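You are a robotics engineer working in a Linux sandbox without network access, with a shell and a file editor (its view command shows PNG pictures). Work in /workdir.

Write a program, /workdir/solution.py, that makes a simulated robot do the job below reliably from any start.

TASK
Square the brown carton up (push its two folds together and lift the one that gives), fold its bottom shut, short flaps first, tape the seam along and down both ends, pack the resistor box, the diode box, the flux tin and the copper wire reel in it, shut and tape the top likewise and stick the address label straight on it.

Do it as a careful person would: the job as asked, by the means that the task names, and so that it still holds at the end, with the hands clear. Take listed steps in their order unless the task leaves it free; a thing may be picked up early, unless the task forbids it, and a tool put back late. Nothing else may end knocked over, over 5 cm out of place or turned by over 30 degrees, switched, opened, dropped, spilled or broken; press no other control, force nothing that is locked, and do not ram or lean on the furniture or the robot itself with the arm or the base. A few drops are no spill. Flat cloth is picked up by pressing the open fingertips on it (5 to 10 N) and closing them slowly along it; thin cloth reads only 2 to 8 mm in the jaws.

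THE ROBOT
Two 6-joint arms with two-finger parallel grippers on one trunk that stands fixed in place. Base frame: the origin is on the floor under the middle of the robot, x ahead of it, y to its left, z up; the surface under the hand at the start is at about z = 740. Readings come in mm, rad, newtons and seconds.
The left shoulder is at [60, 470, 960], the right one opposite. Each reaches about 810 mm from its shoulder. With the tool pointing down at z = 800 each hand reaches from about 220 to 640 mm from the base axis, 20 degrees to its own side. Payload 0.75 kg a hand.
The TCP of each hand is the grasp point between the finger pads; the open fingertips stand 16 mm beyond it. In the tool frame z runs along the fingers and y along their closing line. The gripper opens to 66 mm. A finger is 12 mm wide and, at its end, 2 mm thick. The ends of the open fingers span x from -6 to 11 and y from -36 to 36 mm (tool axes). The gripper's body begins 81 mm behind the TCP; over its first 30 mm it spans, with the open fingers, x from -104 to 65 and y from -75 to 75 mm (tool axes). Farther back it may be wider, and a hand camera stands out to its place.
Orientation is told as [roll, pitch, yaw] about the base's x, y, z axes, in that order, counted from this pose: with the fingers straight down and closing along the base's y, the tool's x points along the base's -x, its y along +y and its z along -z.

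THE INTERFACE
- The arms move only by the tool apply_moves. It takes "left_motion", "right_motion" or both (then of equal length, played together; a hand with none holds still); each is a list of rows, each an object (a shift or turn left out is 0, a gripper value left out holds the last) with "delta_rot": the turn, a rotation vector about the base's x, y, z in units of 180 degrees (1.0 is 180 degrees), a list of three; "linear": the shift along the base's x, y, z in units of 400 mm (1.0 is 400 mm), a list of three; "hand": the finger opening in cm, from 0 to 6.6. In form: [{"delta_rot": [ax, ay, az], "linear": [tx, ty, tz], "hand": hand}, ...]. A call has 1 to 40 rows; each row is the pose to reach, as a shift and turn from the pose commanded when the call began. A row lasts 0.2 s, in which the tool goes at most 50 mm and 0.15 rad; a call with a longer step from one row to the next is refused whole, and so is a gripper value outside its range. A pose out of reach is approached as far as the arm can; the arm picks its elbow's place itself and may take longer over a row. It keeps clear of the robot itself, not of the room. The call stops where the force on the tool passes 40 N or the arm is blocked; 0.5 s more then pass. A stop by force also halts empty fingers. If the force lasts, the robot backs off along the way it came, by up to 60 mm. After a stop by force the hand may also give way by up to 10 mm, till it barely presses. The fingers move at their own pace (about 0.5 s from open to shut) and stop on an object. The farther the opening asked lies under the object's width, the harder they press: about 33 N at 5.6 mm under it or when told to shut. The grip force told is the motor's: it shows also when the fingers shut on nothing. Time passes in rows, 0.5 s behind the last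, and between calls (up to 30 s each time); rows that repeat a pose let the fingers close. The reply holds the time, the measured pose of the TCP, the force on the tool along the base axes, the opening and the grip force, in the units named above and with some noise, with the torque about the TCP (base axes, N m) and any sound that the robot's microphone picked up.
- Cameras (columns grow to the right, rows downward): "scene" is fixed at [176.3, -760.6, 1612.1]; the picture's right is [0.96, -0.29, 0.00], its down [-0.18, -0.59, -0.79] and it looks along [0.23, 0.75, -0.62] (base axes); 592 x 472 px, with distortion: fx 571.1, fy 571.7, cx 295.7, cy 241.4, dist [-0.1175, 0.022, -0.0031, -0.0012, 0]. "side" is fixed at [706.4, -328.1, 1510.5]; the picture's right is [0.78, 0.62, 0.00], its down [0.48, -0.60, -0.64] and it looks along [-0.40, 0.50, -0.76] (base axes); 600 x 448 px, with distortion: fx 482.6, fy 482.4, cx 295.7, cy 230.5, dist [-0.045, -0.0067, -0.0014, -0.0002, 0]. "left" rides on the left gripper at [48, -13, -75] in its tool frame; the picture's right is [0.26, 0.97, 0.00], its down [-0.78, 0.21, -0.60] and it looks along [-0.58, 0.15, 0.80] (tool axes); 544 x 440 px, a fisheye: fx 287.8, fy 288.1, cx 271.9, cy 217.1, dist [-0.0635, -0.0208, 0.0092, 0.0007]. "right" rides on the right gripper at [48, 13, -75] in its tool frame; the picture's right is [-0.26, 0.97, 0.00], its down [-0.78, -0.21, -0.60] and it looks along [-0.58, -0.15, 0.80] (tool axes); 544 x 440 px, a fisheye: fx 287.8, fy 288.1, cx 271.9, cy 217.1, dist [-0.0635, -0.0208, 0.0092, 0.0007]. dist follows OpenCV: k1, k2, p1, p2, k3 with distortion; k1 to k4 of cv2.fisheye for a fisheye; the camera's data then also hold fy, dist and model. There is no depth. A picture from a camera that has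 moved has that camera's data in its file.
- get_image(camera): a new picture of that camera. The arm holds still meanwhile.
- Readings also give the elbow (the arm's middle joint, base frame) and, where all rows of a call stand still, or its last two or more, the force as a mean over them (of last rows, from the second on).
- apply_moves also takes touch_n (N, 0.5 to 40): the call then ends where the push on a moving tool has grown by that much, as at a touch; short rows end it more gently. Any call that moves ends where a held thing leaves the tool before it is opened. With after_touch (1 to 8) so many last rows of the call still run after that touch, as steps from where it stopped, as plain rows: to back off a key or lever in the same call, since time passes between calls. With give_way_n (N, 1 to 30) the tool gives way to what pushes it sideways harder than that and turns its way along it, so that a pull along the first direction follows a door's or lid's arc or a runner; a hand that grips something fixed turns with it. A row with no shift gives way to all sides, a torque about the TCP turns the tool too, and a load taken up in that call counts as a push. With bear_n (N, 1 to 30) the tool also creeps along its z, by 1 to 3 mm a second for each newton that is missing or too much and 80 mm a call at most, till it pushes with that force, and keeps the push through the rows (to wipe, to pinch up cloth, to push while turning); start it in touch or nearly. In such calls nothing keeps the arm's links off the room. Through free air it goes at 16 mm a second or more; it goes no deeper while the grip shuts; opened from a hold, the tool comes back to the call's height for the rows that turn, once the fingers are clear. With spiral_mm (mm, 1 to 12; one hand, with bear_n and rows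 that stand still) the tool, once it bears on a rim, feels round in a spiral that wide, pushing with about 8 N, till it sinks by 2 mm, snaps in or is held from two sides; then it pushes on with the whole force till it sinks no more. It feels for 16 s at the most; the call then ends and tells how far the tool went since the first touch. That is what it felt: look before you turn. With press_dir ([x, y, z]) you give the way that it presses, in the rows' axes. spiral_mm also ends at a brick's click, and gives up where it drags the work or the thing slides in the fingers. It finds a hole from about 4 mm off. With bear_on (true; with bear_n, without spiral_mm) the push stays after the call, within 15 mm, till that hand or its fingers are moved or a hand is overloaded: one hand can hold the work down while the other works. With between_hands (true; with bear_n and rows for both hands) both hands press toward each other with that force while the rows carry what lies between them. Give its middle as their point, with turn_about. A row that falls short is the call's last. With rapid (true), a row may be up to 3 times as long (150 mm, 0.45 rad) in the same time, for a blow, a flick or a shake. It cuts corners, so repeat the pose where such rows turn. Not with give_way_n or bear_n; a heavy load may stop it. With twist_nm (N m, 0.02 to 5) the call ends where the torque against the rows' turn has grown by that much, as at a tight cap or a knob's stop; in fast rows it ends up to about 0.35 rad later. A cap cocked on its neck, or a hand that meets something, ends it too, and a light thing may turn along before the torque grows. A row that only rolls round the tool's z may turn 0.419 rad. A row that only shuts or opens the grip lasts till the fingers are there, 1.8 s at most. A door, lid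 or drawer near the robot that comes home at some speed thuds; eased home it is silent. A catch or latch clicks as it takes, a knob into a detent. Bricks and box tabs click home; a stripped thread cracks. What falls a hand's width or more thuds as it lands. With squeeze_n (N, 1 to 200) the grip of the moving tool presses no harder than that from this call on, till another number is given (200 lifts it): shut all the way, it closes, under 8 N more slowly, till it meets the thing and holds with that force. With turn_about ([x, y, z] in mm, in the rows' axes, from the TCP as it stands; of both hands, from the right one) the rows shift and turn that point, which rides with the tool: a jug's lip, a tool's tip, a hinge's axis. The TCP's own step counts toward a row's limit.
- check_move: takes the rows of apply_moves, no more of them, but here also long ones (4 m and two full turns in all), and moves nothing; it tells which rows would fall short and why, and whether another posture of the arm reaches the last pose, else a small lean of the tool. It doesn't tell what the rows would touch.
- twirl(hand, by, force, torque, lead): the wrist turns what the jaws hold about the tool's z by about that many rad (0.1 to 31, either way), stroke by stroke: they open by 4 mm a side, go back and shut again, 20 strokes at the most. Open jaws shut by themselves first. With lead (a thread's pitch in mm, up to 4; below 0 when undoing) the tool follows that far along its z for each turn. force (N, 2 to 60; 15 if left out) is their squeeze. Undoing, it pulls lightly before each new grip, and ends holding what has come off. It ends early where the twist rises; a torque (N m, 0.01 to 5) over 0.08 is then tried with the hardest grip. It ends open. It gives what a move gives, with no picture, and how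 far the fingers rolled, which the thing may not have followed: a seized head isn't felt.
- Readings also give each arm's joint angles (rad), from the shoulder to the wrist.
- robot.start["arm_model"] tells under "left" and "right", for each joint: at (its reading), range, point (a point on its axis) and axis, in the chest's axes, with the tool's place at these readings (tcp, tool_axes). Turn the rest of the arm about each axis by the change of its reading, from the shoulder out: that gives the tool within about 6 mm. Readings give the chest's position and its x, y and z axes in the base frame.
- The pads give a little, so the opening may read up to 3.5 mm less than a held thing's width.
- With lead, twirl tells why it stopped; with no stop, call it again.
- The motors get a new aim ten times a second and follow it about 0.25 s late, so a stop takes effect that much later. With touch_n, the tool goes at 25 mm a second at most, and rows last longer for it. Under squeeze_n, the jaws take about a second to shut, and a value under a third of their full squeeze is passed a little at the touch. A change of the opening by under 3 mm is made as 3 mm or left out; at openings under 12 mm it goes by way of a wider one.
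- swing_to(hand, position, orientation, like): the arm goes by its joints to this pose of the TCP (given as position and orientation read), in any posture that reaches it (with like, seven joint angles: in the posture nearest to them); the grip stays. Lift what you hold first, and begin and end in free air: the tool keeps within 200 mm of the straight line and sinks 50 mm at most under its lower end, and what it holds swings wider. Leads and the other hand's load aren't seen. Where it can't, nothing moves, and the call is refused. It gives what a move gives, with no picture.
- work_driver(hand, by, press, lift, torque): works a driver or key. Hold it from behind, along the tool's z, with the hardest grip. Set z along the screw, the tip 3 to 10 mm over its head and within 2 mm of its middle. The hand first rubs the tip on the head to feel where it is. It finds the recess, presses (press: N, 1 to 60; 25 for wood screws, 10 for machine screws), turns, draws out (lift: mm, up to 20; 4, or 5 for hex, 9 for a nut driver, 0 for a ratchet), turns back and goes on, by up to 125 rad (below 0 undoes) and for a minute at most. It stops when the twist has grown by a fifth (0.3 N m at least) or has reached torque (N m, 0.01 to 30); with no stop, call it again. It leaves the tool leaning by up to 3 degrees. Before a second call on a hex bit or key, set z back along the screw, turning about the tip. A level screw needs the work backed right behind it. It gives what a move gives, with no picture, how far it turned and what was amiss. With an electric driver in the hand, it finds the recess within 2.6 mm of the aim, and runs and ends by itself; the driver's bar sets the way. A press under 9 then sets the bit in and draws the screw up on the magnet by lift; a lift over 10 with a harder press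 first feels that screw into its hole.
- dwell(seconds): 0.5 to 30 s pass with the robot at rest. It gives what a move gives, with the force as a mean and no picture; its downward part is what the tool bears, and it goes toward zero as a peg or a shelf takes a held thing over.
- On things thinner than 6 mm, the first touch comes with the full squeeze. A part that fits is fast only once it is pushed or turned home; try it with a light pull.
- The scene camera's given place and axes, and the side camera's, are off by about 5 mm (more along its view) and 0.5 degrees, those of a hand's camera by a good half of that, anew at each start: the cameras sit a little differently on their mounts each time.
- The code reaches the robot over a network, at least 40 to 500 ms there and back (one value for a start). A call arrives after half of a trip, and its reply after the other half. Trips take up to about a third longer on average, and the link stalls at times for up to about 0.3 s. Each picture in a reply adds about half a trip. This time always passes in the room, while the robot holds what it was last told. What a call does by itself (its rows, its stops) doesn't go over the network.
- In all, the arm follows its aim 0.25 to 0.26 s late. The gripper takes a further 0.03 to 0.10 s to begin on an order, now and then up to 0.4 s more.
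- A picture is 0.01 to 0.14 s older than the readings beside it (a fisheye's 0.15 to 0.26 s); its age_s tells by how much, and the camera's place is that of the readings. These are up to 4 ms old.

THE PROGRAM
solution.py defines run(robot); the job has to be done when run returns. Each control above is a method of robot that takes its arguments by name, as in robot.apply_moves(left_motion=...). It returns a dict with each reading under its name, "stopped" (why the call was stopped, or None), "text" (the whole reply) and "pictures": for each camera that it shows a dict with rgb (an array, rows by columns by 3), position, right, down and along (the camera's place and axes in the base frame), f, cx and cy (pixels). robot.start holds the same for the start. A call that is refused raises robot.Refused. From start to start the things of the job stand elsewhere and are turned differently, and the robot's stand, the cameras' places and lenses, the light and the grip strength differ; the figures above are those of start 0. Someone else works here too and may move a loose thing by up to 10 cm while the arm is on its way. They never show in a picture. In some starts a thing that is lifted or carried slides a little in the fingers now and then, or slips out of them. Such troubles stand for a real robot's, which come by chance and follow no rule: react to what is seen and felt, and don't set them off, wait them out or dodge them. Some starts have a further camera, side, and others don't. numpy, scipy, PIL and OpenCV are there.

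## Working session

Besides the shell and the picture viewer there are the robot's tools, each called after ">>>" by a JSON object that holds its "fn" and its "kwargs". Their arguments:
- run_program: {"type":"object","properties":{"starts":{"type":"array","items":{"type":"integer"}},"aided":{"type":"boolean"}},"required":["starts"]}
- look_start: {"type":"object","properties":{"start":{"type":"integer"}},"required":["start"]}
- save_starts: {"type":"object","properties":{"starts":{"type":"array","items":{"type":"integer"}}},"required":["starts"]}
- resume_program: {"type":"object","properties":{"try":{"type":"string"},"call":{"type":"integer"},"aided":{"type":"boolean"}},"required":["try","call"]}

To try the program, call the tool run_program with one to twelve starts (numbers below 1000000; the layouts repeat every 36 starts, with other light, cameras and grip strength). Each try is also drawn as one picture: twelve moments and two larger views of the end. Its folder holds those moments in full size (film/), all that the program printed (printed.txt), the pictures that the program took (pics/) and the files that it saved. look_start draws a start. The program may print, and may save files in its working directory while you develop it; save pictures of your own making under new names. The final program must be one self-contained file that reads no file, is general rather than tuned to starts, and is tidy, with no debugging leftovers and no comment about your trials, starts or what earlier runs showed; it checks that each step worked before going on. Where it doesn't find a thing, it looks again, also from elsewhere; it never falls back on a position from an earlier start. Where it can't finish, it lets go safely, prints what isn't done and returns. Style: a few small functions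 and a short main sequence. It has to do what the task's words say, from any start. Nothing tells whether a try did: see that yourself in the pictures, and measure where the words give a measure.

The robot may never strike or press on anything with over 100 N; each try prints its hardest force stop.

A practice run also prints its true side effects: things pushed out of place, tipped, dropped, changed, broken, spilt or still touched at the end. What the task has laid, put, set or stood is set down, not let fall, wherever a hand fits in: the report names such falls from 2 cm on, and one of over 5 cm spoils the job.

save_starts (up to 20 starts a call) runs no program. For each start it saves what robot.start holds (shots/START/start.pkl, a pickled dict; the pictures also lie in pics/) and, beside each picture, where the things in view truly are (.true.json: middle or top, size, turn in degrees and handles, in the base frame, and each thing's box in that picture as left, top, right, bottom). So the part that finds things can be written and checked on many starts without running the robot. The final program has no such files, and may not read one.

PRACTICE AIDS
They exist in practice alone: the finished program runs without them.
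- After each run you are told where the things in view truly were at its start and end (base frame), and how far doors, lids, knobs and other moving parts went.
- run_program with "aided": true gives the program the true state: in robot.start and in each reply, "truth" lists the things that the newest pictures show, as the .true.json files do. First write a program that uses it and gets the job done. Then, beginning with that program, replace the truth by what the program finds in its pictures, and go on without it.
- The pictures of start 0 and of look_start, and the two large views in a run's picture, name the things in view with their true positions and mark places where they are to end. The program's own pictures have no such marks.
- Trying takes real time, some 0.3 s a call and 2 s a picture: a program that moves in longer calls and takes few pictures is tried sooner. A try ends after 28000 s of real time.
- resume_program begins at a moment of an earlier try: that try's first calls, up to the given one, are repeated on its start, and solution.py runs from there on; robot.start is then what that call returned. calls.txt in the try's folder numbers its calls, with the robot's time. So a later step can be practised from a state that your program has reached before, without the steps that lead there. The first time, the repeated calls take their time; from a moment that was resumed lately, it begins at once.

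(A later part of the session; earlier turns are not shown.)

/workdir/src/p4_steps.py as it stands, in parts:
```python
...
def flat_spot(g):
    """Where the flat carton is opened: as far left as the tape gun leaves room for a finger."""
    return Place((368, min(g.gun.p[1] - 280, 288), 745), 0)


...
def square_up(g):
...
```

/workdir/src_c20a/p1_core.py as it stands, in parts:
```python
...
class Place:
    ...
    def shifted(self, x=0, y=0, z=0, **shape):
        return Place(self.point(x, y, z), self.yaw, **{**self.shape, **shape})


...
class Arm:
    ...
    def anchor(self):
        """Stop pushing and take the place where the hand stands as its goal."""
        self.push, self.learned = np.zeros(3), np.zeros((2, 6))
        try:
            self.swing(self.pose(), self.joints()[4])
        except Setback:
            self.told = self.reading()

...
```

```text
truly, at the start (base frame, mm): resistor box middle [333.0, 11.0, 755.0], turned -110.0 degrees; brown carton inside top [374.0, 343.0, 818.0], turned -98.0 degrees; diode box middle [483.0, -2.0, 754.0], turned -117.0 degrees; flux tin middle [413.0, -103.0, 753.0], turned -171.0 degrees; copper wire reel middle [315.0, -110.0, 756.0], turned 60.0 degrees; address label middle [585.0, -26.0, 815.0], turned -112.0 degrees; brown carton left bottom flap middle [338.0, 384.0, 748.0], turned to 0.0 degrees (shut 90.0, open 0.0); brown carton left wall middle [423.0, 372.0, 748.0], turned to 2.0 degrees (shut 90.0, open 0.0); red tape gun middle [430.0, 539.0, 769.0], turned -1.0 degrees; brown carton front bottom flap middle [330.0, 349.0, 742.0], turned to 0.0 degrees (shut 90.0, open 0.0); brown carton left top flap middle [507.0, 361.0, 748.0], turned to 0.0 degrees (shut 90.0, open 0.0); brown carton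 right wall middle [394.0, 154.0, 744.0], turned to 2.0 degrees (shut 90.0, open 0.0); brown carton right bottom flap middle [309.0, 165.0, 744.0], turned to -0.0 degrees (shut 90.0, open 0.0); brown carton front top flap middle [506.0, 326.0, 742.0], turned to 0.0 degrees (shut 90.0, open 0.0); brown carton back wall middle [398.0, 189.0, 751.0], turned to 178.0 degrees (shut 90.0, open 0.0); brown carton right top flap middle [478.0, 143.0, 744.0], turned to -0.0 degrees (shut 90.0, open 0.0)
truly, at the end (base frame, mm): brown carton middle [423.0, 124.0, 792.0], turned -146.0 degrees; resistor box middle [372.0, 144.0, 761.0], turned -53.0 degrees; brown carton inside top [380.0, 187.0, 748.0], turned -146.0 degrees; diode box middle [421.0, 170.0, 760.0], turned -55.0 degrees; flux tin middle [318.0, 194.0, 760.0], turned -18.0 degrees; copper wire reel middle [365.0, 230.0, 761.0], turned -85.0 degrees; address label middle [396.0, 156.0, 845.0], turned -57.0 degrees; green banana plug middle [298.0, -225.0, 746.0], turned 90.0 degrees; red banana plug middle [360.0, -227.0, 746.0], turned 90.0 degrees; black banana plug middle [329.0, -192.0, 746.0], turned 90.0 degrees; brown carton back top flap middle [353.0, 215.0, 843.0], turned to 90.3 degrees (shut 90.0, open 0.0); blue banana plug middle [391.0, -189.0, 746.0], turned 90.0 degrees; yellow banana plug middle [422.0, -223.0, 746.0], turned 90.0 degrees; brown carton left top flap middle [440.0, 226.0, 833.0], turned to 98.6 degrees (shut 90.0, open 0.0); brown carton back wall middle [332.0, 247.0, 792.0], turned to 92.6 degrees (shut 90.0, open 0.0); red tape gun middle [434.0, 538.0, 769.0], turned -1.0 degrees
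truly, parts that move: brown carton left bottom flap turns from 90 (shut) to 0 (open) degrees: 0 at the start, 0 to 164.2 on the way, 89.7 at the end; brown carton left wall turns from 90 (shut) to 0 (open) degrees: 2 at the start, 2 to 135 on the way, 87.4 at the end; brown carton front bottom flap turns from 90 (shut) to 0 (open) degrees: 0 at the start, -1.5 to 90.5 on the way, 90 at the end; brown carton left top flap turns from 90 (shut) to 0 (open) degrees: 0 at the start, -9.3 to 165 on the way, 98.6 at the end; brown carton right wall turns from 90 (shut) to 0 (open) degrees: 2 at the start, 2 to 135 on the way, 87.4 at the end; brown carton right bottom flap turns from 90 (shut) to 0 (open) degrees: -0 at the start, -0 to 164.3 on the way, 89.7 at the end; brown carton front top flap turns from 90 (shut) to 0 (open) degrees: 0 at the start, -96.5 to 90.5 on the way, 90.5 at the end; brown carton back wall turns from 90 (shut) to 0 (open) degrees: 178 at the start, 45 to 178 on the way, 92.6 at the end
pack the goods: a finger comes down on it

start 4112: the program ran to its end; ended at 1644 s after 809 calls; force stops 0; side effects: none; picture: runs/131_start4112/film.png
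truly, at the start (base frame, mm): resistor box middle [318.0, 65.0, 755.0], turned -17.0 degrees; brown carton inside top [385.0, 353.0, 818.0], turned -95.0 degrees; diode box middle [423.0, 25.0, 754.0], turned -166.0 degrees; flux tin middle [453.0, -61.0, 753.0], turned 81.0 degrees; copper wire reel middle [332.0, -50.0, 756.0], turned 75.0 degrees; address label middle [565.0, -47.0, 815.0], turned -84.0 degrees; brown carton left bottom flap middle [348.0, 392.0, 748.0], turned to 0.0 degrees (shut 90.0, open 0.0); brown carton front bottom flap middle [341.0, 357.0, 742.0], turned to 0.0 degrees (shut 90.0, open 0.0); brown carton left wall middle [433.0, 384.0, 748.0], turned to 2.0 degrees (shut 90.0, open 0.0); wiring chart middle [687.0, -390.0, 894.0], turned -90.0 degrees; red tape gun middle [443.0, 551.0, 769.0], turned 1.0 degrees; brown carton left top flap middle [517.0, 376.0, 748.0], turned to 0.0 degrees (shut 90.0, open 0.0); brown carton back bottom flap middle [327.0, 208.0, 751.0], turned to 0.0 degrees (shut 90.0, open 0.0); brown carton back wall middle [416.0, 200.0, 751.0], turned to 178.0 degrees (shut 90.0, open 0.0); red banana plug middle [360.0, -227.0, 746.0], turned 90.0 degrees; yellow banana plug middle [422.0, -223.0, 746.0], turned 90.0 degrees
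truly, at the end (base frame, mm): brown carton middle [418.0, 125.0, 792.0], turned -146.0 degrees; resistor box middle [368.0, 147.0, 761.0], turned -54.0 degrees; brown carton inside top [375.0, 189.0, 748.0], turned -146.0 degrees; diode box middle [418.0, 170.0, 760.0], turned -50.0 degrees; flux tin middle [318.0, 202.0, 760.0], turned -117.0 degrees; copper wire reel middle [363.0, 231.0, 762.0], turned -172.0 degrees; address label middle [392.0, 159.0, 845.0], turned -56.0 degrees; green banana plug middle [298.0, -225.0, 746.0], turned 90.0 degrees; red banana plug middle [360.0, -227.0, 746.0], turned 90.0 degrees; black banana plug middle [329.0, -192.0, 746.0], turned 90.0 degrees; brown carton back top flap middle [348.0, 217.0, 843.0], turned to 90.2 degrees (shut 90.0, open 0.0); blue banana plug middle [391.0, -189.0, 746.0], turned 90.0 degrees; yellow banana plug middle [422.0, -223.0, 746.0], turned 90.0 degrees; brown carton left top flap middle [435.0, 227.0, 835.0], turned to 96.3 degrees (shut 90.0, open 0.0); brown carton back wall middle [327.0, 248.0, 792.0], turned to 92.6 degrees (shut 90.0, open 0.0); red tape gun middle [438.0, 547.0, 769.0], turned 1.0 degrees
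truly, parts that move: brown carton left bottom flap turns from 90 (shut) to 0 (open) degrees: 0 at the start, 0 to 165.6 on the way, 89.7 at the end; brown carton front bottom flap turns from 90 (shut) to 0 (open) degrees: 0 at the start, -3 to 90.5 on the way, 90 at the end; brown carton left wall turns from 90 (shut) to 0 (open) degrees: 2 at the start, 2 to 135 on the way, 87.4 at the end; brown carton left top flap turns from 90 (shut) to 0 (open) degrees: 0 at the start, -5.7 to 164.7 on the way, 96.3 at the end; brown carton back bottom flap turns from 90 (shut) to 0 (open) degrees: 0 at the start, -6.3 to 90.6 on the way, 90 at the end; brown carton back wall turns from 90 (shut) to 0 (open) degrees: 178 at the start, 45 to 178 on the way, 92.6 at the end; brown carton back top flap turns from 90 (shut) to 0 (open) degrees: 0 at the start, -97.1 to 90.5 on the way, 90.2 at the end; brown carton right wall turns from 90 (shut) to 0 (open) degrees: 2 at the start, 2 to 135 on the way, 87.4 at the end

start 4113: the program ran to its end; ended at 1631 s after 823 calls; force stops 0; side effects: none; picture: runs/131_start4113/film.png
truly, at the start (base frame, mm): resistor box middle [339.0, 12.0, 755.0], turned -132.0 degrees; brown carton inside top [381.0, 337.0, 818.0], turned -78.0 degrees; diode box middle [473.0, 32.0, 754.0], turned 82.0 degrees; flux tin middle [453.0, -99.0, 753.0], turned 80.0 degrees; copper wire reel middle [326.0, -86.0, 756.0], turned -91.0 degrees; address label middle [573.0, -23.0, 815.0], turned -107.0 degrees; brown carton left wall middle [417.0, 381.0, 748.0], turned to 2.0 degrees (shut 90.0, open 0.0); brown carton left bottom flap middle [334.0, 363.0, 748.0], turned to 0.0 degrees (shut 90.0, open 0.0); black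 banana plug middle [329.0, -191.0, 746.0], turned 90.0 degrees; blue banana plug middle [391.0, -188.0, 746.0], turned 90.0 degrees; brown carton left top flap middle [500.0, 399.0, 748.0], turned to 0.0 degrees (shut 90.0, open 0.0); brown carton front bottom flap middle [338.0, 328.0, 742.0], turned to 0.0 degrees (shut 90.0, open 0.0); red tape gun middle [420.0, 552.0, 769.0], turned -1.0 degrees; brown carton right bottom flap middle [380.0, 148.0, 744.0], turned to -0.0 degrees (shut 90.0, open 0.0); brown carton front top flap middle [511.0, 365.0, 742.0], turned to 0.0 degrees (shut 90.0, open 0.0); red banana plug middle [360.0, -226.0, 746.0], turned 90.0 degrees
truly, at the end (base frame, mm): brown carton middle [419.0, 118.0, 792.0], turned -147.0 degrees; resistor box middle [371.0, 140.0, 761.0], turned -56.0 degrees; brown carton inside top [377.0, 182.0, 748.0], turned -147.0 degrees; diode box middle [420.0, 164.0, 760.0], turned 124.0 degrees; flux tin middle [325.0, 197.0, 759.0], turned -123.0 degrees; copper wire reel middle [369.0, 226.0, 762.0], turned 24.0 degrees; address label middle [392.0, 148.0, 845.0], turned -57.0 degrees; green banana plug middle [298.0, -224.0, 746.0], turned 90.0 degrees; red banana plug middle [360.0, -226.0, 746.0], turned 90.0 degrees; black banana plug middle [329.0, -191.0, 746.0], turned 90.0 degrees; brown carton back top flap middle [350.0, 211.0, 843.0], turned to 90.1 degrees (shut 90.0, open 0.0); blue banana plug middle [391.0, -188.0, 746.0], turned 90.0 degrees; yellow banana plug middle [422.0, -222.0, 746.0], turned 90.0 degrees; brown carton left top flap middle [437.0, 219.0, 835.0], turned to 96.5 degrees (shut 90.0, open 0.0); brown carton back wall middle [330.0, 243.0, 792.0], turned to 92.5 degrees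 (shut 90.0, open 0.0); red tape gun middle [422.0, 552.0, 769.0], turned -2.0 degrees
truly, parts that move: brown carton left wall turns from 90 (shut) to 0 (open) degrees: 2 at the start, 2 to 135 on the way, 87.5 at the end; brown carton left bottom flap turns from 90 (shut) to 0 (open) degrees: 0 at the start, 0 to 160.2 on the way, 89.7 at the end; brown carton left top flap turns from 90 (shut) to 0 (open) degrees: 0 at the start, -6.1 to 163.8 on the way, 96.5 at the end; brown carton front bottom flap turns from 90 (shut) to 0 (open) degrees: 0 at the start, -2.8 to 90.4 on the way, 90 at the end; brown carton right bottom flap turns from 90 (shut) to 0 (open) degrees: -0 at the start, -0 to 164.8 on the way, 89.7 at the end; brown carton front top flap turns from 90 (shut) to 0 (open) degrees: 0 at the start, -89.3 to 90.5 on the way, 90.5 at the end; brown carton back bottom flap turns from 90 (shut) to 0 (open) degrees: 0 at the start, -6.7 to 90.6 on the way, 90 at the end; brown carton right wall turns from 90 (shut) to 0 (open) degrees: 2 at the start, 2 to 135 on the way, 87.5 at the end
```

View /workdir/runs/131_start4104/film.png

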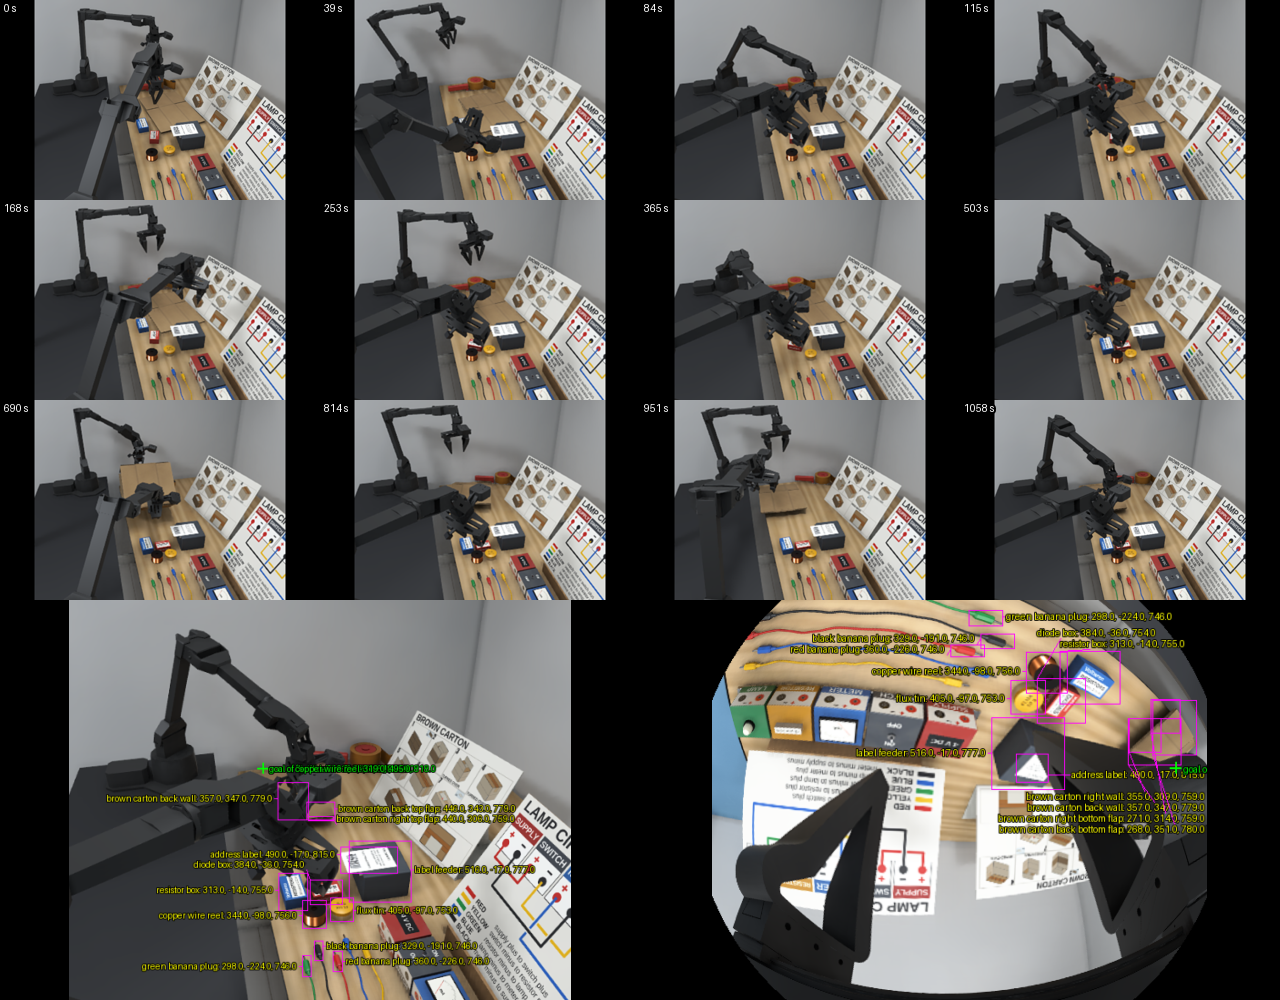

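```bash
cd /workdir && python3 mk.py stop=3 && ls runs/131_start4104/pics | grep png | tr '\n' ' ' | cut -c1-1800; awk 'NR>=215 && NR<=330' runs/131_start4104/calls.txt | awk '{printf "%s:%s:%s ", $1,$2,substr($4,1,2)}'
```

```text
000_left.png 000_right.png 000_scene.png 000_side.png 007_right.png 010_right.png 014_right.png 018_right.png 022_right.png 026_right.png 030_right.png 036_right.png 040_right.png 045_left.png 049_left.png 052_left.png 056_left.png 060_left.png 064_left.png 068_left.png 073_left.png 077_left.png 082_left.png 086_left.png 092_left.png 097_left.png 099_right.png 103_right.png 106_right.png 111_left.png 113_right.png 118_left.png 137_left.png 140_right.png 145_left.png 166_left.png 168_right.png 173_right.png 192_left.png 194_right.png 199_left.png 224_left.png 226_right.png 231_left.png 249_left.png 251_right.png 256_right.png 275_left.png 277_right.png 292_left.png 294_right.png 328_left.png 330_right.png 345_left.png 347_right.png 360_left.png 362_right.png 377_left.png 379_right.png 416_left.png 418_right.png 424_left.png 426_right.png 442_left.png 444_right.png 460_left.png 462_right.png 476_left.png 478_right.png 492_left.png 494_right.png 508_left.png 510_right.png 526_left.png 528_right.png 544_left.png 546_right.png 561_left.png 564_right.png 578_left.png 580_right.png 595_left.png 597_right.png 611_left.png 613_right.png 
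215:448.8:ap 216:451.9:ap 217:453.0:dw 218:453.2:ge 219:456.1:ap 220:457.2:ap 221:458.2:ap 222:459.5:ap 223:461.0:ap 224:462.7:ap 225:464.9:ap 226:466.2:ap 227:467.2:ap 228:468.3:ap 229:470.3:ap 230:472.0:ap 231:473.4:ap 232:474.7:ap 233:477.0:ap 234:479.2:ap 235:480.4:dw 236:480.5:ge 237:481.8:dw 238:481.9:ge 239:488.8:ap 240:491.0:ap 241:492.3:ap 242:493.4:ap 243:494.6:ap 244:495.5:ap 245:496.3:ap 246:497.4:ap 247:501.6:ap 248:503.1:ap 249:507.0:ap 250:510.3:ap 251:511.4:dw 252:511.6:ge 253:512.8:dw 254:513.0:ge 255:517.9:ap 256:521.7:ap 257:523.0:ap 258:524.1:ap 259:525.5:ap 260:526.4:ap 261:527.3:ap 262:528.4:ap 263:530.4:ap 264:532.5:ap 265:534.1:ap 266:535.2:ap 267:536.2:ap 268:537.3:ap 269:538.8:ap 270:540.4:ap 271:542.3:ap 272:543.9:ap 273:545.6:ap 274:547.2:ap 275:548.0:sw 276:548.9:sw 277:549.8:sw 278:551.0:ap 279:554.0:ap 280:554.9:sw 281:556.4:ap 282:559.2:ap 283:563.1:ap 284:567.0:ap 285:568.1:dw 286:568.3:ge 287:569.5:dw 288:569.7:ge 289:574.7:ap 290:579.3:ap 291:580.7:ap 292:581.9:ap 293:582.7:sw 294:583.6:sw 295:584.4:sw 296:585.9:ap 297:588.8:ap 298:589.6:sw 299:592.7:ap 300:595.0:ap 301:596.1:dw 302:596.2:ge 303:597.5:dw 304:597.6:ge 305:600.8:ap 306:603.9:ap 307:605.1:ap 308:606.2:ap 309:607.4:ap 310:608.5:ap 311:611.1:ap 312:612.6:ap 313:615.7:ap 314:619.0:ap 315:620.1:dw 316:620.3:ge 317:621.5:dw 318:621.7:ge 319:625.9:ap 320:629.0:ap 321:630.2:ap 322:631.4:ap 323:632.5:ap 324:633.7:ap 325:634.6:ap 326:635.4:ap 327:636.5:ap 328:638.5:ap 329:640.2:ap 330:643.3:ap 
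```

>>> {"fn": "run_program", "kwargs": {"starts": [4104], "aided": true}}

```text
start 4104: the program ran to its end; ended at 542 s after 273 calls; force stops 0; side effects: none; picture: runs/132_start4104/film.png
truly, at the start (base frame, mm): resistor box middle [322.0, 143.0, 755.0], turned 92.0 degrees; brown carton inside top [443.0, 332.0, 818.0], turned -81.0 degrees; diode box middle [362.0, 38.0, 754.0], turned -105.0 degrees; flux tin middle [406.0, -71.0, 753.0], turned -173.0 degrees; copper wire reel middle [325.0, -79.0, 756.0], turned 95.0 degrees; address label middle [490.0, -16.0, 815.0], turned -94.0 degrees; brown carton left wall middle [482.0, 373.0, 748.0], turned to 2.0 degrees (shut 90.0, open 0.0); brown carton left bottom flap middle [398.0, 360.0, 748.0], turned to 0.0 degrees (shut 90.0, open 0.0); label feeder middle [516.0, -17.0, 777.0], turned -94.0 degrees; red tape gun middle [452.0, 548.0, 769.0], turned 3.0 degrees; brown carton front bottom flap middle [400.0, 325.0, 742.0], turned to 0.0 degrees (shut 90.0, open 0.0); brown carton left top flap middle [566.0, 386.0, 748.0], turned to 0.0 degrees (shut 90.0, open 0.0); brown carton front top flap middle [575.0, 352.0, 742.0], turned to 0.0 degrees (shut 90.0, open 0.0); brown carton right bottom flap middle [432.0, 143.0, 744.0], turned to -0.0 degrees (shut 90.0, open 0.0); blue banana plug middle [391.0, -188.0, 746.0], turned 90.0 degrees; black banana plug middle [329.0, -191.0, 746.0], turned 90.0 degrees
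truly, at the end (base frame, mm): brown carton middle [380.0, 215.0, 742.0], turned -105.0 degrees; resistor box middle [310.0, -27.0, 755.0], turned -90.0 degrees; diode box middle [384.0, -26.0, 754.0], turned 0.0 degrees; flux tin middle [414.0, -93.0, 753.0], turned -174.0 degrees; copper wire reel middle [352.0, -98.0, 756.0], turned -160.0 degrees; address label middle [490.0, -16.0, 815.0], turned -94.0 degrees; brown carton back bottom flap middle [289.0, 219.0, 894.0], turned to 0.0 degrees (shut 90.0, open 0.0); brown carton back wall middle [375.0, 197.0, 894.0], turned to 97.3 degrees (shut 90.0, open 0.0); brown carton right bottom flap middle [267.0, 119.0, 818.0], turned to 0.0 degrees (shut 90.0, open 0.0); brown carton right wall middle [349.0, 98.0, 818.0], turned to 82.7 degrees (shut 90.0, open 0.0); brown carton back top flap middle [461.0, 175.0, 894.0], turned to 0.0 degrees (shut 90.0, open 0.0); brown carton left bottom flap middle [323.0, 335.0, 818.0], turned to 0.0 degrees (shut 90.0, open 0.0); brown carton right top flap middle [431.0, 76.0, 818.0], turned to 0.1 degrees (shut 90.0, open 0.0); brown carton left wall middle [405.0, 314.0, 818.0], turned to 82.7 degrees (shut 90.0, open 0.0); brown carton left top flap middle [488.0, 293.0, 818.0], turned to -0.0 degrees (shut 90.0, open 0.0); brown carton front bottom flap middle [294.0, 237.0, 742.0], turned to 0.1 degrees (shut 90.0, open 0.0)
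truly, parts that move: brown carton left wall turns from 90 (shut) to 0 (open) degrees: 2 at the start, 2 to 135 on the way, 82.7 at the end; brown carton left bottom flap turns from 90 (shut) to 0 (open) degrees: 0 at the start, 0 to 0 on the way, 0 at the end; brown carton front bottom flap turns from 90 (shut) to 0 (open) degrees: 0 at the start, 0 to 0.1 on the way, 0.1 at the end; brown carton left top flap turns from 90 (shut) to 0 (open) degrees: 0 at the start, 0 to 0 on the way, -0 at the end; brown carton front top flap turns from 90 (shut) to 0 (open) degrees: 0 at the start, 0 to 0.7 on the way, 0.7 at the end; brown carton right bottom flap turns from 90 (shut) to 0 (open) degrees: -0 at the start, -0 to -0 on the way, 0 at the end; brown carton back bottom flap turns from 90 (shut) to 0 (open) degrees: 0 at the start, 0 to 0 on the way, 0 at the end; brown carton back wall turns from 90 (shut) to 0 (open) degrees: 178 at the start, 45 to 178 on the way, 97.3 at the end
```

```bash
cd /workdir && python3 - <<'E'
import cv2,numpy as np
d='runs/131_start4104/pics/'
N=['249_left','275_left','292_left','328_left','345_left','360_left','377_left','416_left','424_left','442_left','508_left','611_left']
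I=[]
for n in N:
    im=cv2.resize(cv2.imread(d+n+'.png'),None,fx=.62,fy=.62); cv2.putText(im,n,(5,18),0,.6,(0,255,0),2); I.append(im)
cv2.imwrite('v/a.png',np.vstack([np.hstack(I[i:i+4]) for i in range(0,12,4)]))
E
awk 'NR>=330 && NR<=450' runs/131_start4104/calls.txt | awk '{printf "%s:%s:%s ", $1,$2,substr($4,1,2)}'; tail -45 runs/132_start4104/dev.txt | cut -c1-190
```

```text
330:643.3:ap 331:646.6:ap 332:647.7:dw 333:647.9:ge 334:649.1:dw 335:649.4:ge 336:654.3:ap 337:658.2:ap 338:659.4:ap 339:660.5:ap 340:661.5:ap 341:663.1:ap 342:664.0:ap 343:664.9:ap 344:665.9:ap 345:668.0:ap 346:670.0:ap 347:671.7:ap 348:672.7:ap 349:673.8:ap 350:674.8:ap 351:676.3:ap 352:678.0:ap 353:679.8:ap 354:681.6:ap 355:683.3:ap 356:685.0:ap 357:686.2:ap 358:688.5:ap 359:690.0:ap 360:691.4:ap 361:692.9:ap 362:694.3:ap 363:695.7:ap 364:696.6:ap 365:703.1:ap 366:704.3:ap 367:708.2:ap 368:712.1:ap 369:713.2:dw 370:713.4:ge 371:714.6:dw 372:714.7:ge 373:717.8:sw 374:718.6:sw 375:720.9:ap 376:722.4:ap 377:723.5:dw 378:723.7:ge 379:724.9:dw 380:725.0:ge 381:728.3:ap 382:731.4:ap 383:732.6:ap 384:733.7:ap 385:734.7:ap 386:736.0:ap 387:736.8:ap 388:737.7:ap 389:738.7:ap 390:740.4:ap 391:741.9:ap 392:745.0:ap 393:748.3:ap 394:749.4:dw 395:749.6:ge 396:750.8:dw 397:751.0:ge 398:755.2:ap 399:759.0:ap 400:760.3:ap 401:761.4:ap 402:762.4:ap 403:763.7:ap 404:764.5:ap 405:765.5:ap 406:766.6:ap 407:770.5:ap 408:771.9:ap 409:775.0:ap 410:778.3:ap 411:779.4:dw 412:779.5:ge 413:780.8:dw 414:780.9:ge 415:785.1:ap 416:789.1:ap 417:790.5:ap 418:791.5:ap 419:792.8:ap 420:793.6:ap 421:794.5:ap 422:795.5:ap 423:798.8:ap 424:800.3:ap 425:804.1:ap 426:807.4:ap 427:808.6:dw 428:808.7:ge 429:810.0:dw 430:810.1:ge 431:814.3:ap 432:817.4:ap 433:818.6:ap 434:819.9:ap 435:820.7:ap 436:821.5:ap 437:822.6:ap 438:825.4:ap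 439:827.1:ap 440:831.0:ap 441:834.2:ap 442:835.4:dw 443:835.5:ge 444:836.8:dw 445:836.9:ge 446:841.1:ap 447:844.2:ap 448:845.4:ap 449:846.7:ap 450:847.5:ap 222    . square_up/lay_ready/drag/slide t455 l 501,231,767 e1,0,1 F2,-1,1 w20  
223    . square_up/lay_ready/drag/slide t457 l 501,231,758 e1,0,1 F0,0,1 w20  
224    . square_up/lay_ready/drag/slide t458 l 501,230,754 e1,0,1 F1,0,2 w20  
225    . square_up/lay_ready/drag/slide t458 l 501,231,751 e1,0,0 F1,0,4 w20  
226    . square_up/lay_ready/drag/slide t459 l 501,231,751 e0,0,-3 F4,-1,20 w20  
227    . square_up/lay_ready/drag/slide t464 l 366,233,752 e2,1,-4 F8,-3,8 w20  
228    . square_up/lay_ready/drag/slide t465 l 368,233,847 e0,1,1 F-1,0,-3 w20  
229    . square_up/lay_ready/find_carton t469 l 346,345,1065 e0,0,0 F0,-1,-4 w66  
230    . square_up/lay_ready/find_carton t472 r 251,61,1007 e-1,0,-1 F-3,-7,-2 w66  
234 square_up/lay_ready/find_carton carton TRUE 368,267,746 y0 llying s2 c0 n0 f0 r0 l0 t1 GOT 366,264,745 y-0 llying s2 c0 n0 f0 r0 l0 q89,77 0.7s
235    . square_up/cage_folds t480 l 370,468,847 e0,1,0 F1,0,2 w66  
236    . square_up/cage_folds t484 r 368,55,850 e-1,0,0 F-5,-7,1 w66  
237    . square_up/cage_folds t485 l 370,467,764 e1,-2,-2 F1,0,2 w6 r 369,57,767 e-2,1,-2 F0,-1,2 w15  
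238    . square_up/cage_folds t486 l 370,464,761 e0,1,2 F1,1,2 w6 r 368,59,765 e0,-1,0 F-1,1,2 w15  
239    . square_up/cage_folds t487 l 372,465,763 e-2,0,0 F0,-1,-4 w6  
240    . square_up/cage_folds t489 l 374,463,751 e-3,0,-1 F-1,0,2 w6  
241    . square_up/cage_folds t489 l 373,463,747 e-3,0,0 F-2,0,2 w6  
242    . square_up/cage_folds t490 l 373,463,743 e-3,0,-1 F-2,-1,2 w6  
243    . square_up/cage_folds t491 l 374,463,739 e-3,0,0 F-2,0,4 w6  
244    . square_up/cage_folds t493 r 366,60,741 e2,0,-4 F-9,-15,16 w15  
245    . square_up/cage_folds t495 l 372,455,740 e-2,-6,-1 F-6,18,11 w3 r 370,70,740 e-2,4,-2 F-11,-31,16 w12  
246    . square_up/pop/press_folds t497 l 374,454,740 e-3,0,-1 F-2,5,3 w5 r 366,70,760 e1,0,5 F5,3,-4 w14  
247    . square_up/pop/press_folds t498 l 372,454,739 e-2,1,0 F-1,11,0 w4 r 365,71,761 e3,0,4 F4,-3,-2 w13  
248    . square_up/pop/press_folds t499 l 371,453,740 e-1,1,-1 F-1,17,1 w3 r 365,71,761 e3,-1,4 F4,-10,-2 w12  
249    . square_up/pop/press_folds t500 l 370,453,740 e0,2,-1 F-1,26,0 w2 r 365,72,761 e3,-2,4 F4,-18,-1 w11  
250    . square_up/pop/press_folds t502 l 372,450,739 e-1,-2,0 F5,20,4 w4 r 364,72,781 e4,-2,5 F2,-8,-2 w13  
251    . square_up/pop/press_folds t504 l 370,437,741 e0,-1,0 F4,11,-4 w4 r 366,75,816 e2,-4,-3 F-2,-9,-1 w14  
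252    . square_up/pop/press_folds t505 l 369,408,740 e2,1,1 F4,4,-5 w5 r 369,72,849 e-2,-1,-3 F1,-4,-2 w14  
253    . square_up/pop/press_folds t507 l 369,377,741 e1,1,1 F4,3,-4 w5 r 369,72,869 e-1,-1,-1 F-1,-3,-3 w14  
254    . square_up/pop/press_folds t509 l 370,347,741 e0,-1,-1 F-4,5,5 w5 r 369,71,882 e-1,-1,-1 F1,-3,-4 w14  
255    . square_up/pop/press_folds t510 l 372,318,742 e-3,-1,-2 F-4,7,6 w5 r 369,72,886 e-1,-1,-3 F1,-1,-1 w15  
256    . square_up/overfold t512 r 368,73,885 e0,0,-7 F-3,-6,13 w16  
257    . square_up/overfold t514 l 370,393,939 e0,-1,1 F0,-1,-3 w6  
258    . square_up/overfold t516 r 367,101,883 e0,-1,-7 F0,-5,14 w16  
259    . square_up/overfold t517 r 368,127,876 e-1,-2,-7 F1,-3,10 w16  
260    . square_up/overfold t518 r 369,152,863 e-1,-1,-5 F-1,-5,8 w16  
261    . square_up/overfold t520 r 371,169,856 e-3,1,-9 F-4,-12,13 w16  
262    . square_up/overfold t521 r 365,188,841 e3,-3,-4 F-4,-11,6 w14  
263    . square_up/overfold t522 r 366,194,839 e2,-4,-8 F-5,-12,8 w14  
264    . square_up/overfold t528 r 367,52,888 e1,1,0 F6,8,0 w15  
265    . square_up/overfold t529 r 358,23,928 e-1,0,1 F4,6,-1 w15  
266    . square_up/find_carton t533 l 321,395,1089 e-1,0,1 F1,-1,-3 w66  
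267    . square_up/find_carton t537 r 270,41,1044 e0,0,1 F0,0,-3 w66  
273 square_up/find_carton carton TRUE 377,206,818 y-14 llying s82 c0 n0 f0 r0 l0 t0 GOT 375,203,818 y-14 llying s83 c0 n0 f0 r0 l0 q75 1.1s
273 STAGE 3 stand_on_top(g) t540
```

View /workdir/v/a.png

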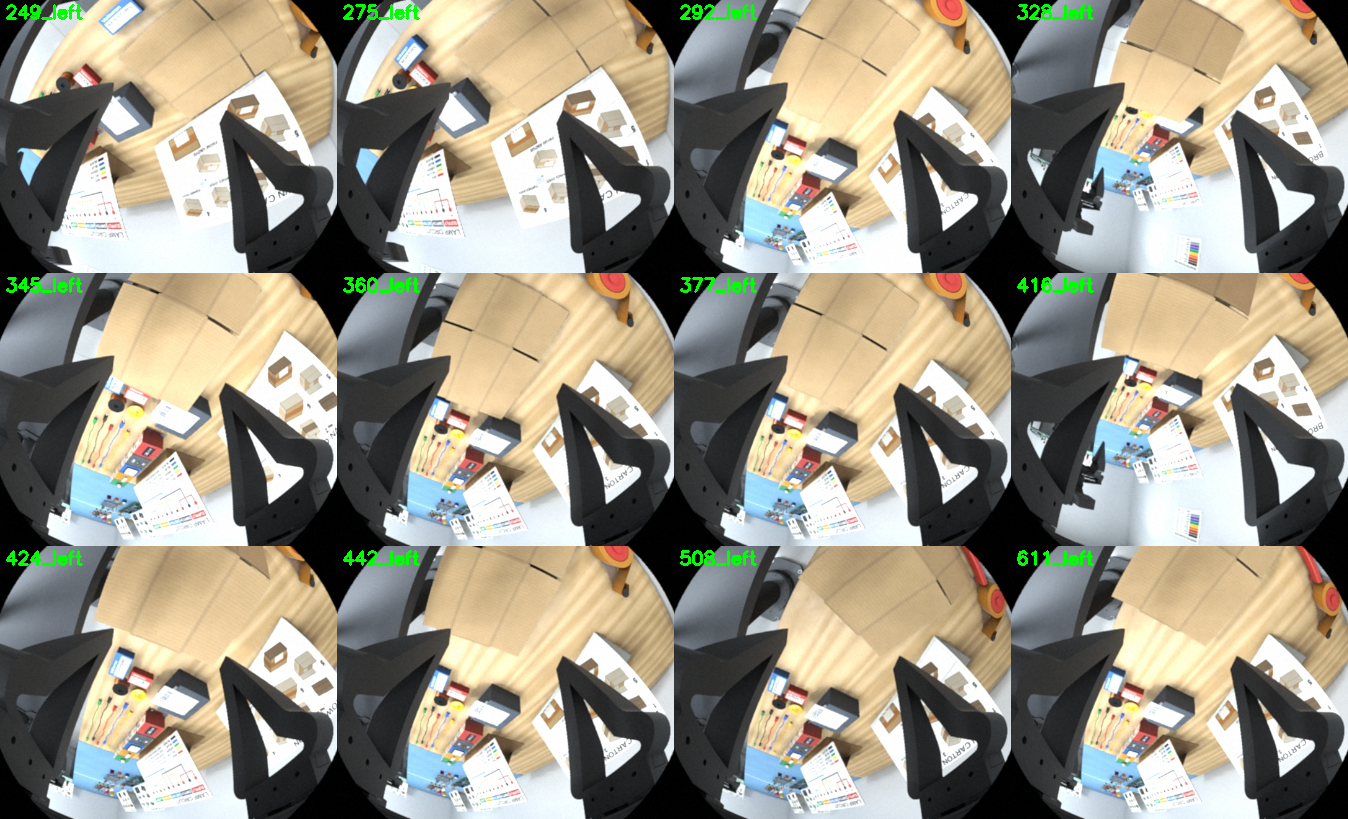

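```bash
cd /workdir && cat > src/x9.py <<'E'
def expt(g):
    for arm in g.arms.values(): arm.anchor()
    g.carton = flat_spot(g).shifted(**g.carton.shape)
    if g.last['t'] > 700: g.carton = g.carton.shifted(3, -50, 73, shear=83)
    square_up(g)
STAGES[2] = 'expt(g)'
E
python3 mk.py resume='132_start4104:2' stop=3 x=x9 quit=2
```

```text
resume 132_start4104 call 218
```

>>> {"fn": "resume_program", "kwargs": {"try": "131_start4104", "call": 368, "aided": true}}

```text
start 4104: the program ran to its end; ended at 1067 s after 218 calls; force stops 2, the hardest at 42 N; side effects: none; picture: runs/133_start4104/film.png
truly, at the start (base frame, mm): resistor box middle [322.0, 143.0, 755.0], turned 92.0 degrees; brown carton inside top [443.0, 332.0, 818.0], turned -81.0 degrees; diode box middle [362.0, 38.0, 754.0], turned -105.0 degrees; flux tin middle [406.0, -71.0, 753.0], turned -173.0 degrees; copper wire reel middle [325.0, -79.0, 756.0], turned 95.0 degrees; address label middle [490.0, -16.0, 815.0], turned -94.0 degrees; brown carton left wall middle [482.0, 373.0, 748.0], turned to 2.0 degrees (shut 90.0, open 0.0); brown carton left bottom flap middle [398.0, 360.0, 748.0], turned to 0.0 degrees (shut 90.0, open 0.0); label feeder middle [516.0, -17.0, 777.0], turned -94.0 degrees; red tape gun middle [452.0, 548.0, 769.0], turned 3.0 degrees; brown carton front bottom flap middle [400.0, 325.0, 742.0], turned to 0.0 degrees (shut 90.0, open 0.0); brown carton left top flap middle [566.0, 386.0, 748.0], turned to 0.0 degrees (shut 90.0, open 0.0); brown carton front top flap middle [575.0, 352.0, 742.0], turned to 0.0 degrees (shut 90.0, open 0.0); brown carton right bottom flap middle [432.0, 143.0, 744.0], turned to -0.0 degrees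 (shut 90.0, open 0.0); blue banana plug middle [391.0, -188.0, 746.0], turned 90.0 degrees; black banana plug middle [329.0, -191.0, 746.0], turned 90.0 degrees
truly, at the end (base frame, mm): resistor box middle [313.0, -14.0, 755.0], turned 91.0 degrees; brown carton inside top [348.0, 523.0, 820.0], turned -107.0 degrees; diode box middle [384.0, -36.0, 754.0], turned 1.0 degrees; flux tin middle [405.0, -97.0, 753.0], turned 173.0 degrees; copper wire reel middle [344.0, -98.0, 756.0], turned -160.0 degrees; address label middle [490.0, -17.0, 815.0], turned -93.0 degrees; brown carton right top flap middle [419.0, 310.0, 757.0], turned to 1.0 degrees (shut 90.0, open 0.0); brown carton right wall middle [337.0, 335.0, 757.0], turned to 12.3 degrees (shut 90.0, open 0.0); brown carton back top flap middle [433.0, 344.0, 777.0], turned to -0.7 degrees (shut 90.0, open 0.0); brown carton back wall middle [348.0, 370.0, 777.0], turned to 167.7 degrees (shut 90.0, open 0.0); label feeder middle [516.0, -17.0, 777.0], turned -94.0 degrees; brown carton right bottom flap middle [256.0, 360.0, 757.0], turned to 0.9 degrees (shut 90.0, open 0.0); brown carton back bottom flap middle [263.0, 396.0, 777.0], turned to -0.8 degrees (shut 90.0, open 0.0); green banana plug middle [298.0, -224.0, 746.0], turned 90.0 degrees; red banana plug middle [360.0, -226.0, 746.0], turned 90.0 degrees; black banana plug middle [329.0, -191.0, 746.0], turned 90.0 degrees
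truly, parts that move: brown carton left wall turns from 90 (shut) to 0 (open) degrees: 2 at the start, 2 to 114.4 on the way, 12.3 at the end; brown carton left bottom flap turns from 90 (shut) to 0 (open) degrees: 0 at the start, -6.5 to 0.1 on the way, -0.7 at the end; brown carton front bottom flap turns from 90 (shut) to 0 (open) degrees: 0 at the start, 0 to 7.2 on the way, 0.6 at the end; brown carton left top flap turns from 90 (shut) to 0 (open) degrees: 0 at the start, -0.1 to 0.3 on the way, -0.1 at the end; brown carton front top flap turns from 90 (shut) to 0 (open) degrees: 0 at the start, 0 to 0.8 on the way, 0.5 at the end; brown carton right bottom flap turns from 90 (shut) to 0 (open) degrees: -0 at the start, -0 to 0.9 on the way, 0.9 at the end; brown carton back bottom flap turns from 90 (shut) to 0 (open) degrees: 0 at the start, -3 to 0 on the way, -0.8 at the end; brown carton back wall turns from 90 (shut) to 0 (open) degrees: 178 at the start, 65.6 to 178 on the way, 167.7 at the end
327 square the carton up: the flat carton does not slide into place
436 square the carton up: the flat carton does not slide into place
436 Not done: QUIT stage 2
```

>>> {"fn": "resume_program", "kwargs": {"try": "131_start4104", "call": 250, "aided": true}}

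```text
start 4104: the program ran to its end; ended at 589 s after 50 calls; force stops 2, the hardest at 43 N; side effects: pc carton back is still touched; picture: runs/134_start4104/film.png
truly, at the start (base frame, mm): resistor box middle [322.0, 143.0, 755.0], turned 92.0 degrees; brown carton inside top [443.0, 332.0, 818.0], turned -81.0 degrees; diode box middle [362.0, 38.0, 754.0], turned -105.0 degrees; flux tin middle [406.0, -71.0, 753.0], turned -173.0 degrees; copper wire reel middle [325.0, -79.0, 756.0], turned 95.0 degrees; address label middle [490.0, -16.0, 815.0], turned -94.0 degrees; brown carton left wall middle [482.0, 373.0, 748.0], turned to 2.0 degrees (shut 90.0, open 0.0); brown carton left bottom flap middle [398.0, 360.0, 748.0], turned to 0.0 degrees (shut 90.0, open 0.0); label feeder middle [516.0, -17.0, 777.0], turned -94.0 degrees; red tape gun middle [452.0, 548.0, 769.0], turned 3.0 degrees; brown carton front bottom flap middle [400.0, 325.0, 742.0], turned to 0.0 degrees (shut 90.0, open 0.0); brown carton left top flap middle [566.0, 386.0, 748.0], turned to 0.0 degrees (shut 90.0, open 0.0); brown carton front top flap middle [575.0, 352.0, 742.0], turned to 0.0 degrees (shut 90.0, open 0.0); brown carton right bottom flap middle [432.0, 143.0, 744.0], turned to -0.0 degrees (shut 90.0, open 0.0); blue banana plug middle [391.0, -188.0, 746.0], turned 90.0 degrees; black banana plug middle [329.0, -191.0, 746.0], turned 90.0 degrees
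truly, at the end (base frame, mm): resistor box middle [314.0, -16.0, 755.0], turned 91.0 degrees; brown carton inside top [295.0, 282.0, 831.0], turned -87.0 degrees; diode box middle [384.0, -36.0, 754.0], turned 1.0 degrees; flux tin middle [405.0, -97.0, 753.0], turned 173.0 degrees; copper wire reel middle [344.0, -98.0, 756.0], turned -160.0 degrees; address label middle [490.0, -16.0, 815.0], turned -94.0 degrees; brown carton back wall middle [362.0, 132.0, 786.0], turned to 178.0 degrees (shut 90.0, open 0.0); brown carton right wall middle [365.0, 96.0, 782.0], turned to 2.0 degrees (shut 90.0, open 0.0); brown carton back top flap middle [447.0, 138.0, 811.0], turned to -7.4 degrees (shut 90.0, open 0.0); brown carton back bottom flap middle [275.0, 126.0, 767.0], turned to -2.8 degrees (shut 90.0, open 0.0); brown carton right top flap middle [446.0, 102.0, 806.0], turned to 7.4 degrees (shut 90.0, open 0.0); brown carton right bottom flap middle [282.0, 91.0, 764.0], turned to 3.1 degrees (shut 90.0, open 0.0); brown carton front top flap middle [443.0, 286.0, 787.0], turned to 0.3 degrees (shut 90.0, open 0.0); brown carton front bottom flap middle [269.0, 275.0, 751.0], turned to 6.1 degrees (shut 90.0, open 0.0); brown carton left wall middle [353.0, 316.0, 771.0], turned to 2.0 degrees (shut 90.0, open 0.0); brown carton left top flap middle [436.0, 322.0, 790.0], turned to 0.1 degrees (shut 90.0, open 0.0)
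truly, parts that move: brown carton left wall turns from 90 (shut) to 0 (open) degrees: 2 at the start, 2 to 88.7 on the way, 2 at the end; brown carton left bottom flap turns from 90 (shut) to 0 (open) degrees: 0 at the start, 0 to 0 on the way, 0 at the end; brown carton front bottom flap turns from 90 (shut) to 0 (open) degrees: 0 at the start, 0 to 7.9 on the way, 6.1 at the end; brown carton left top flap turns from 90 (shut) to 0 (open) degrees: 0 at the start, 0 to 0.2 on the way, 0.1 at the end; brown carton front top flap turns from 90 (shut) to 0 (open) degrees: 0 at the start, 0 to 0.3 on the way, 0.3 at the end; brown carton right bottom flap turns from 90 (shut) to 0 (open) degrees: -0 at the start, -0 to 3.9 on the way, 3.1 at the end; brown carton back bottom flap turns from 90 (shut) to 0 (open) degrees: 0 at the start, -3.7 to 0.1 on the way, -2.8 at the end; brown carton back wall turns from 90 (shut) to 0 (open) degrees: 178 at the start, 91.3 to 178 on the way, 178 at the end
248 square the carton up: stopped in row 5 (left hand): the force on the tool passed its limit at 40 N (the readings are from after the stop); the commanded pose is now the measured one
268 square the carton up: stopped in row 2 (left hand): the force on the tool passed its limit at 43 N (the readings are from after the stop); the commanded pose is now the measured one
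268 Not done: QUIT stage 2
```

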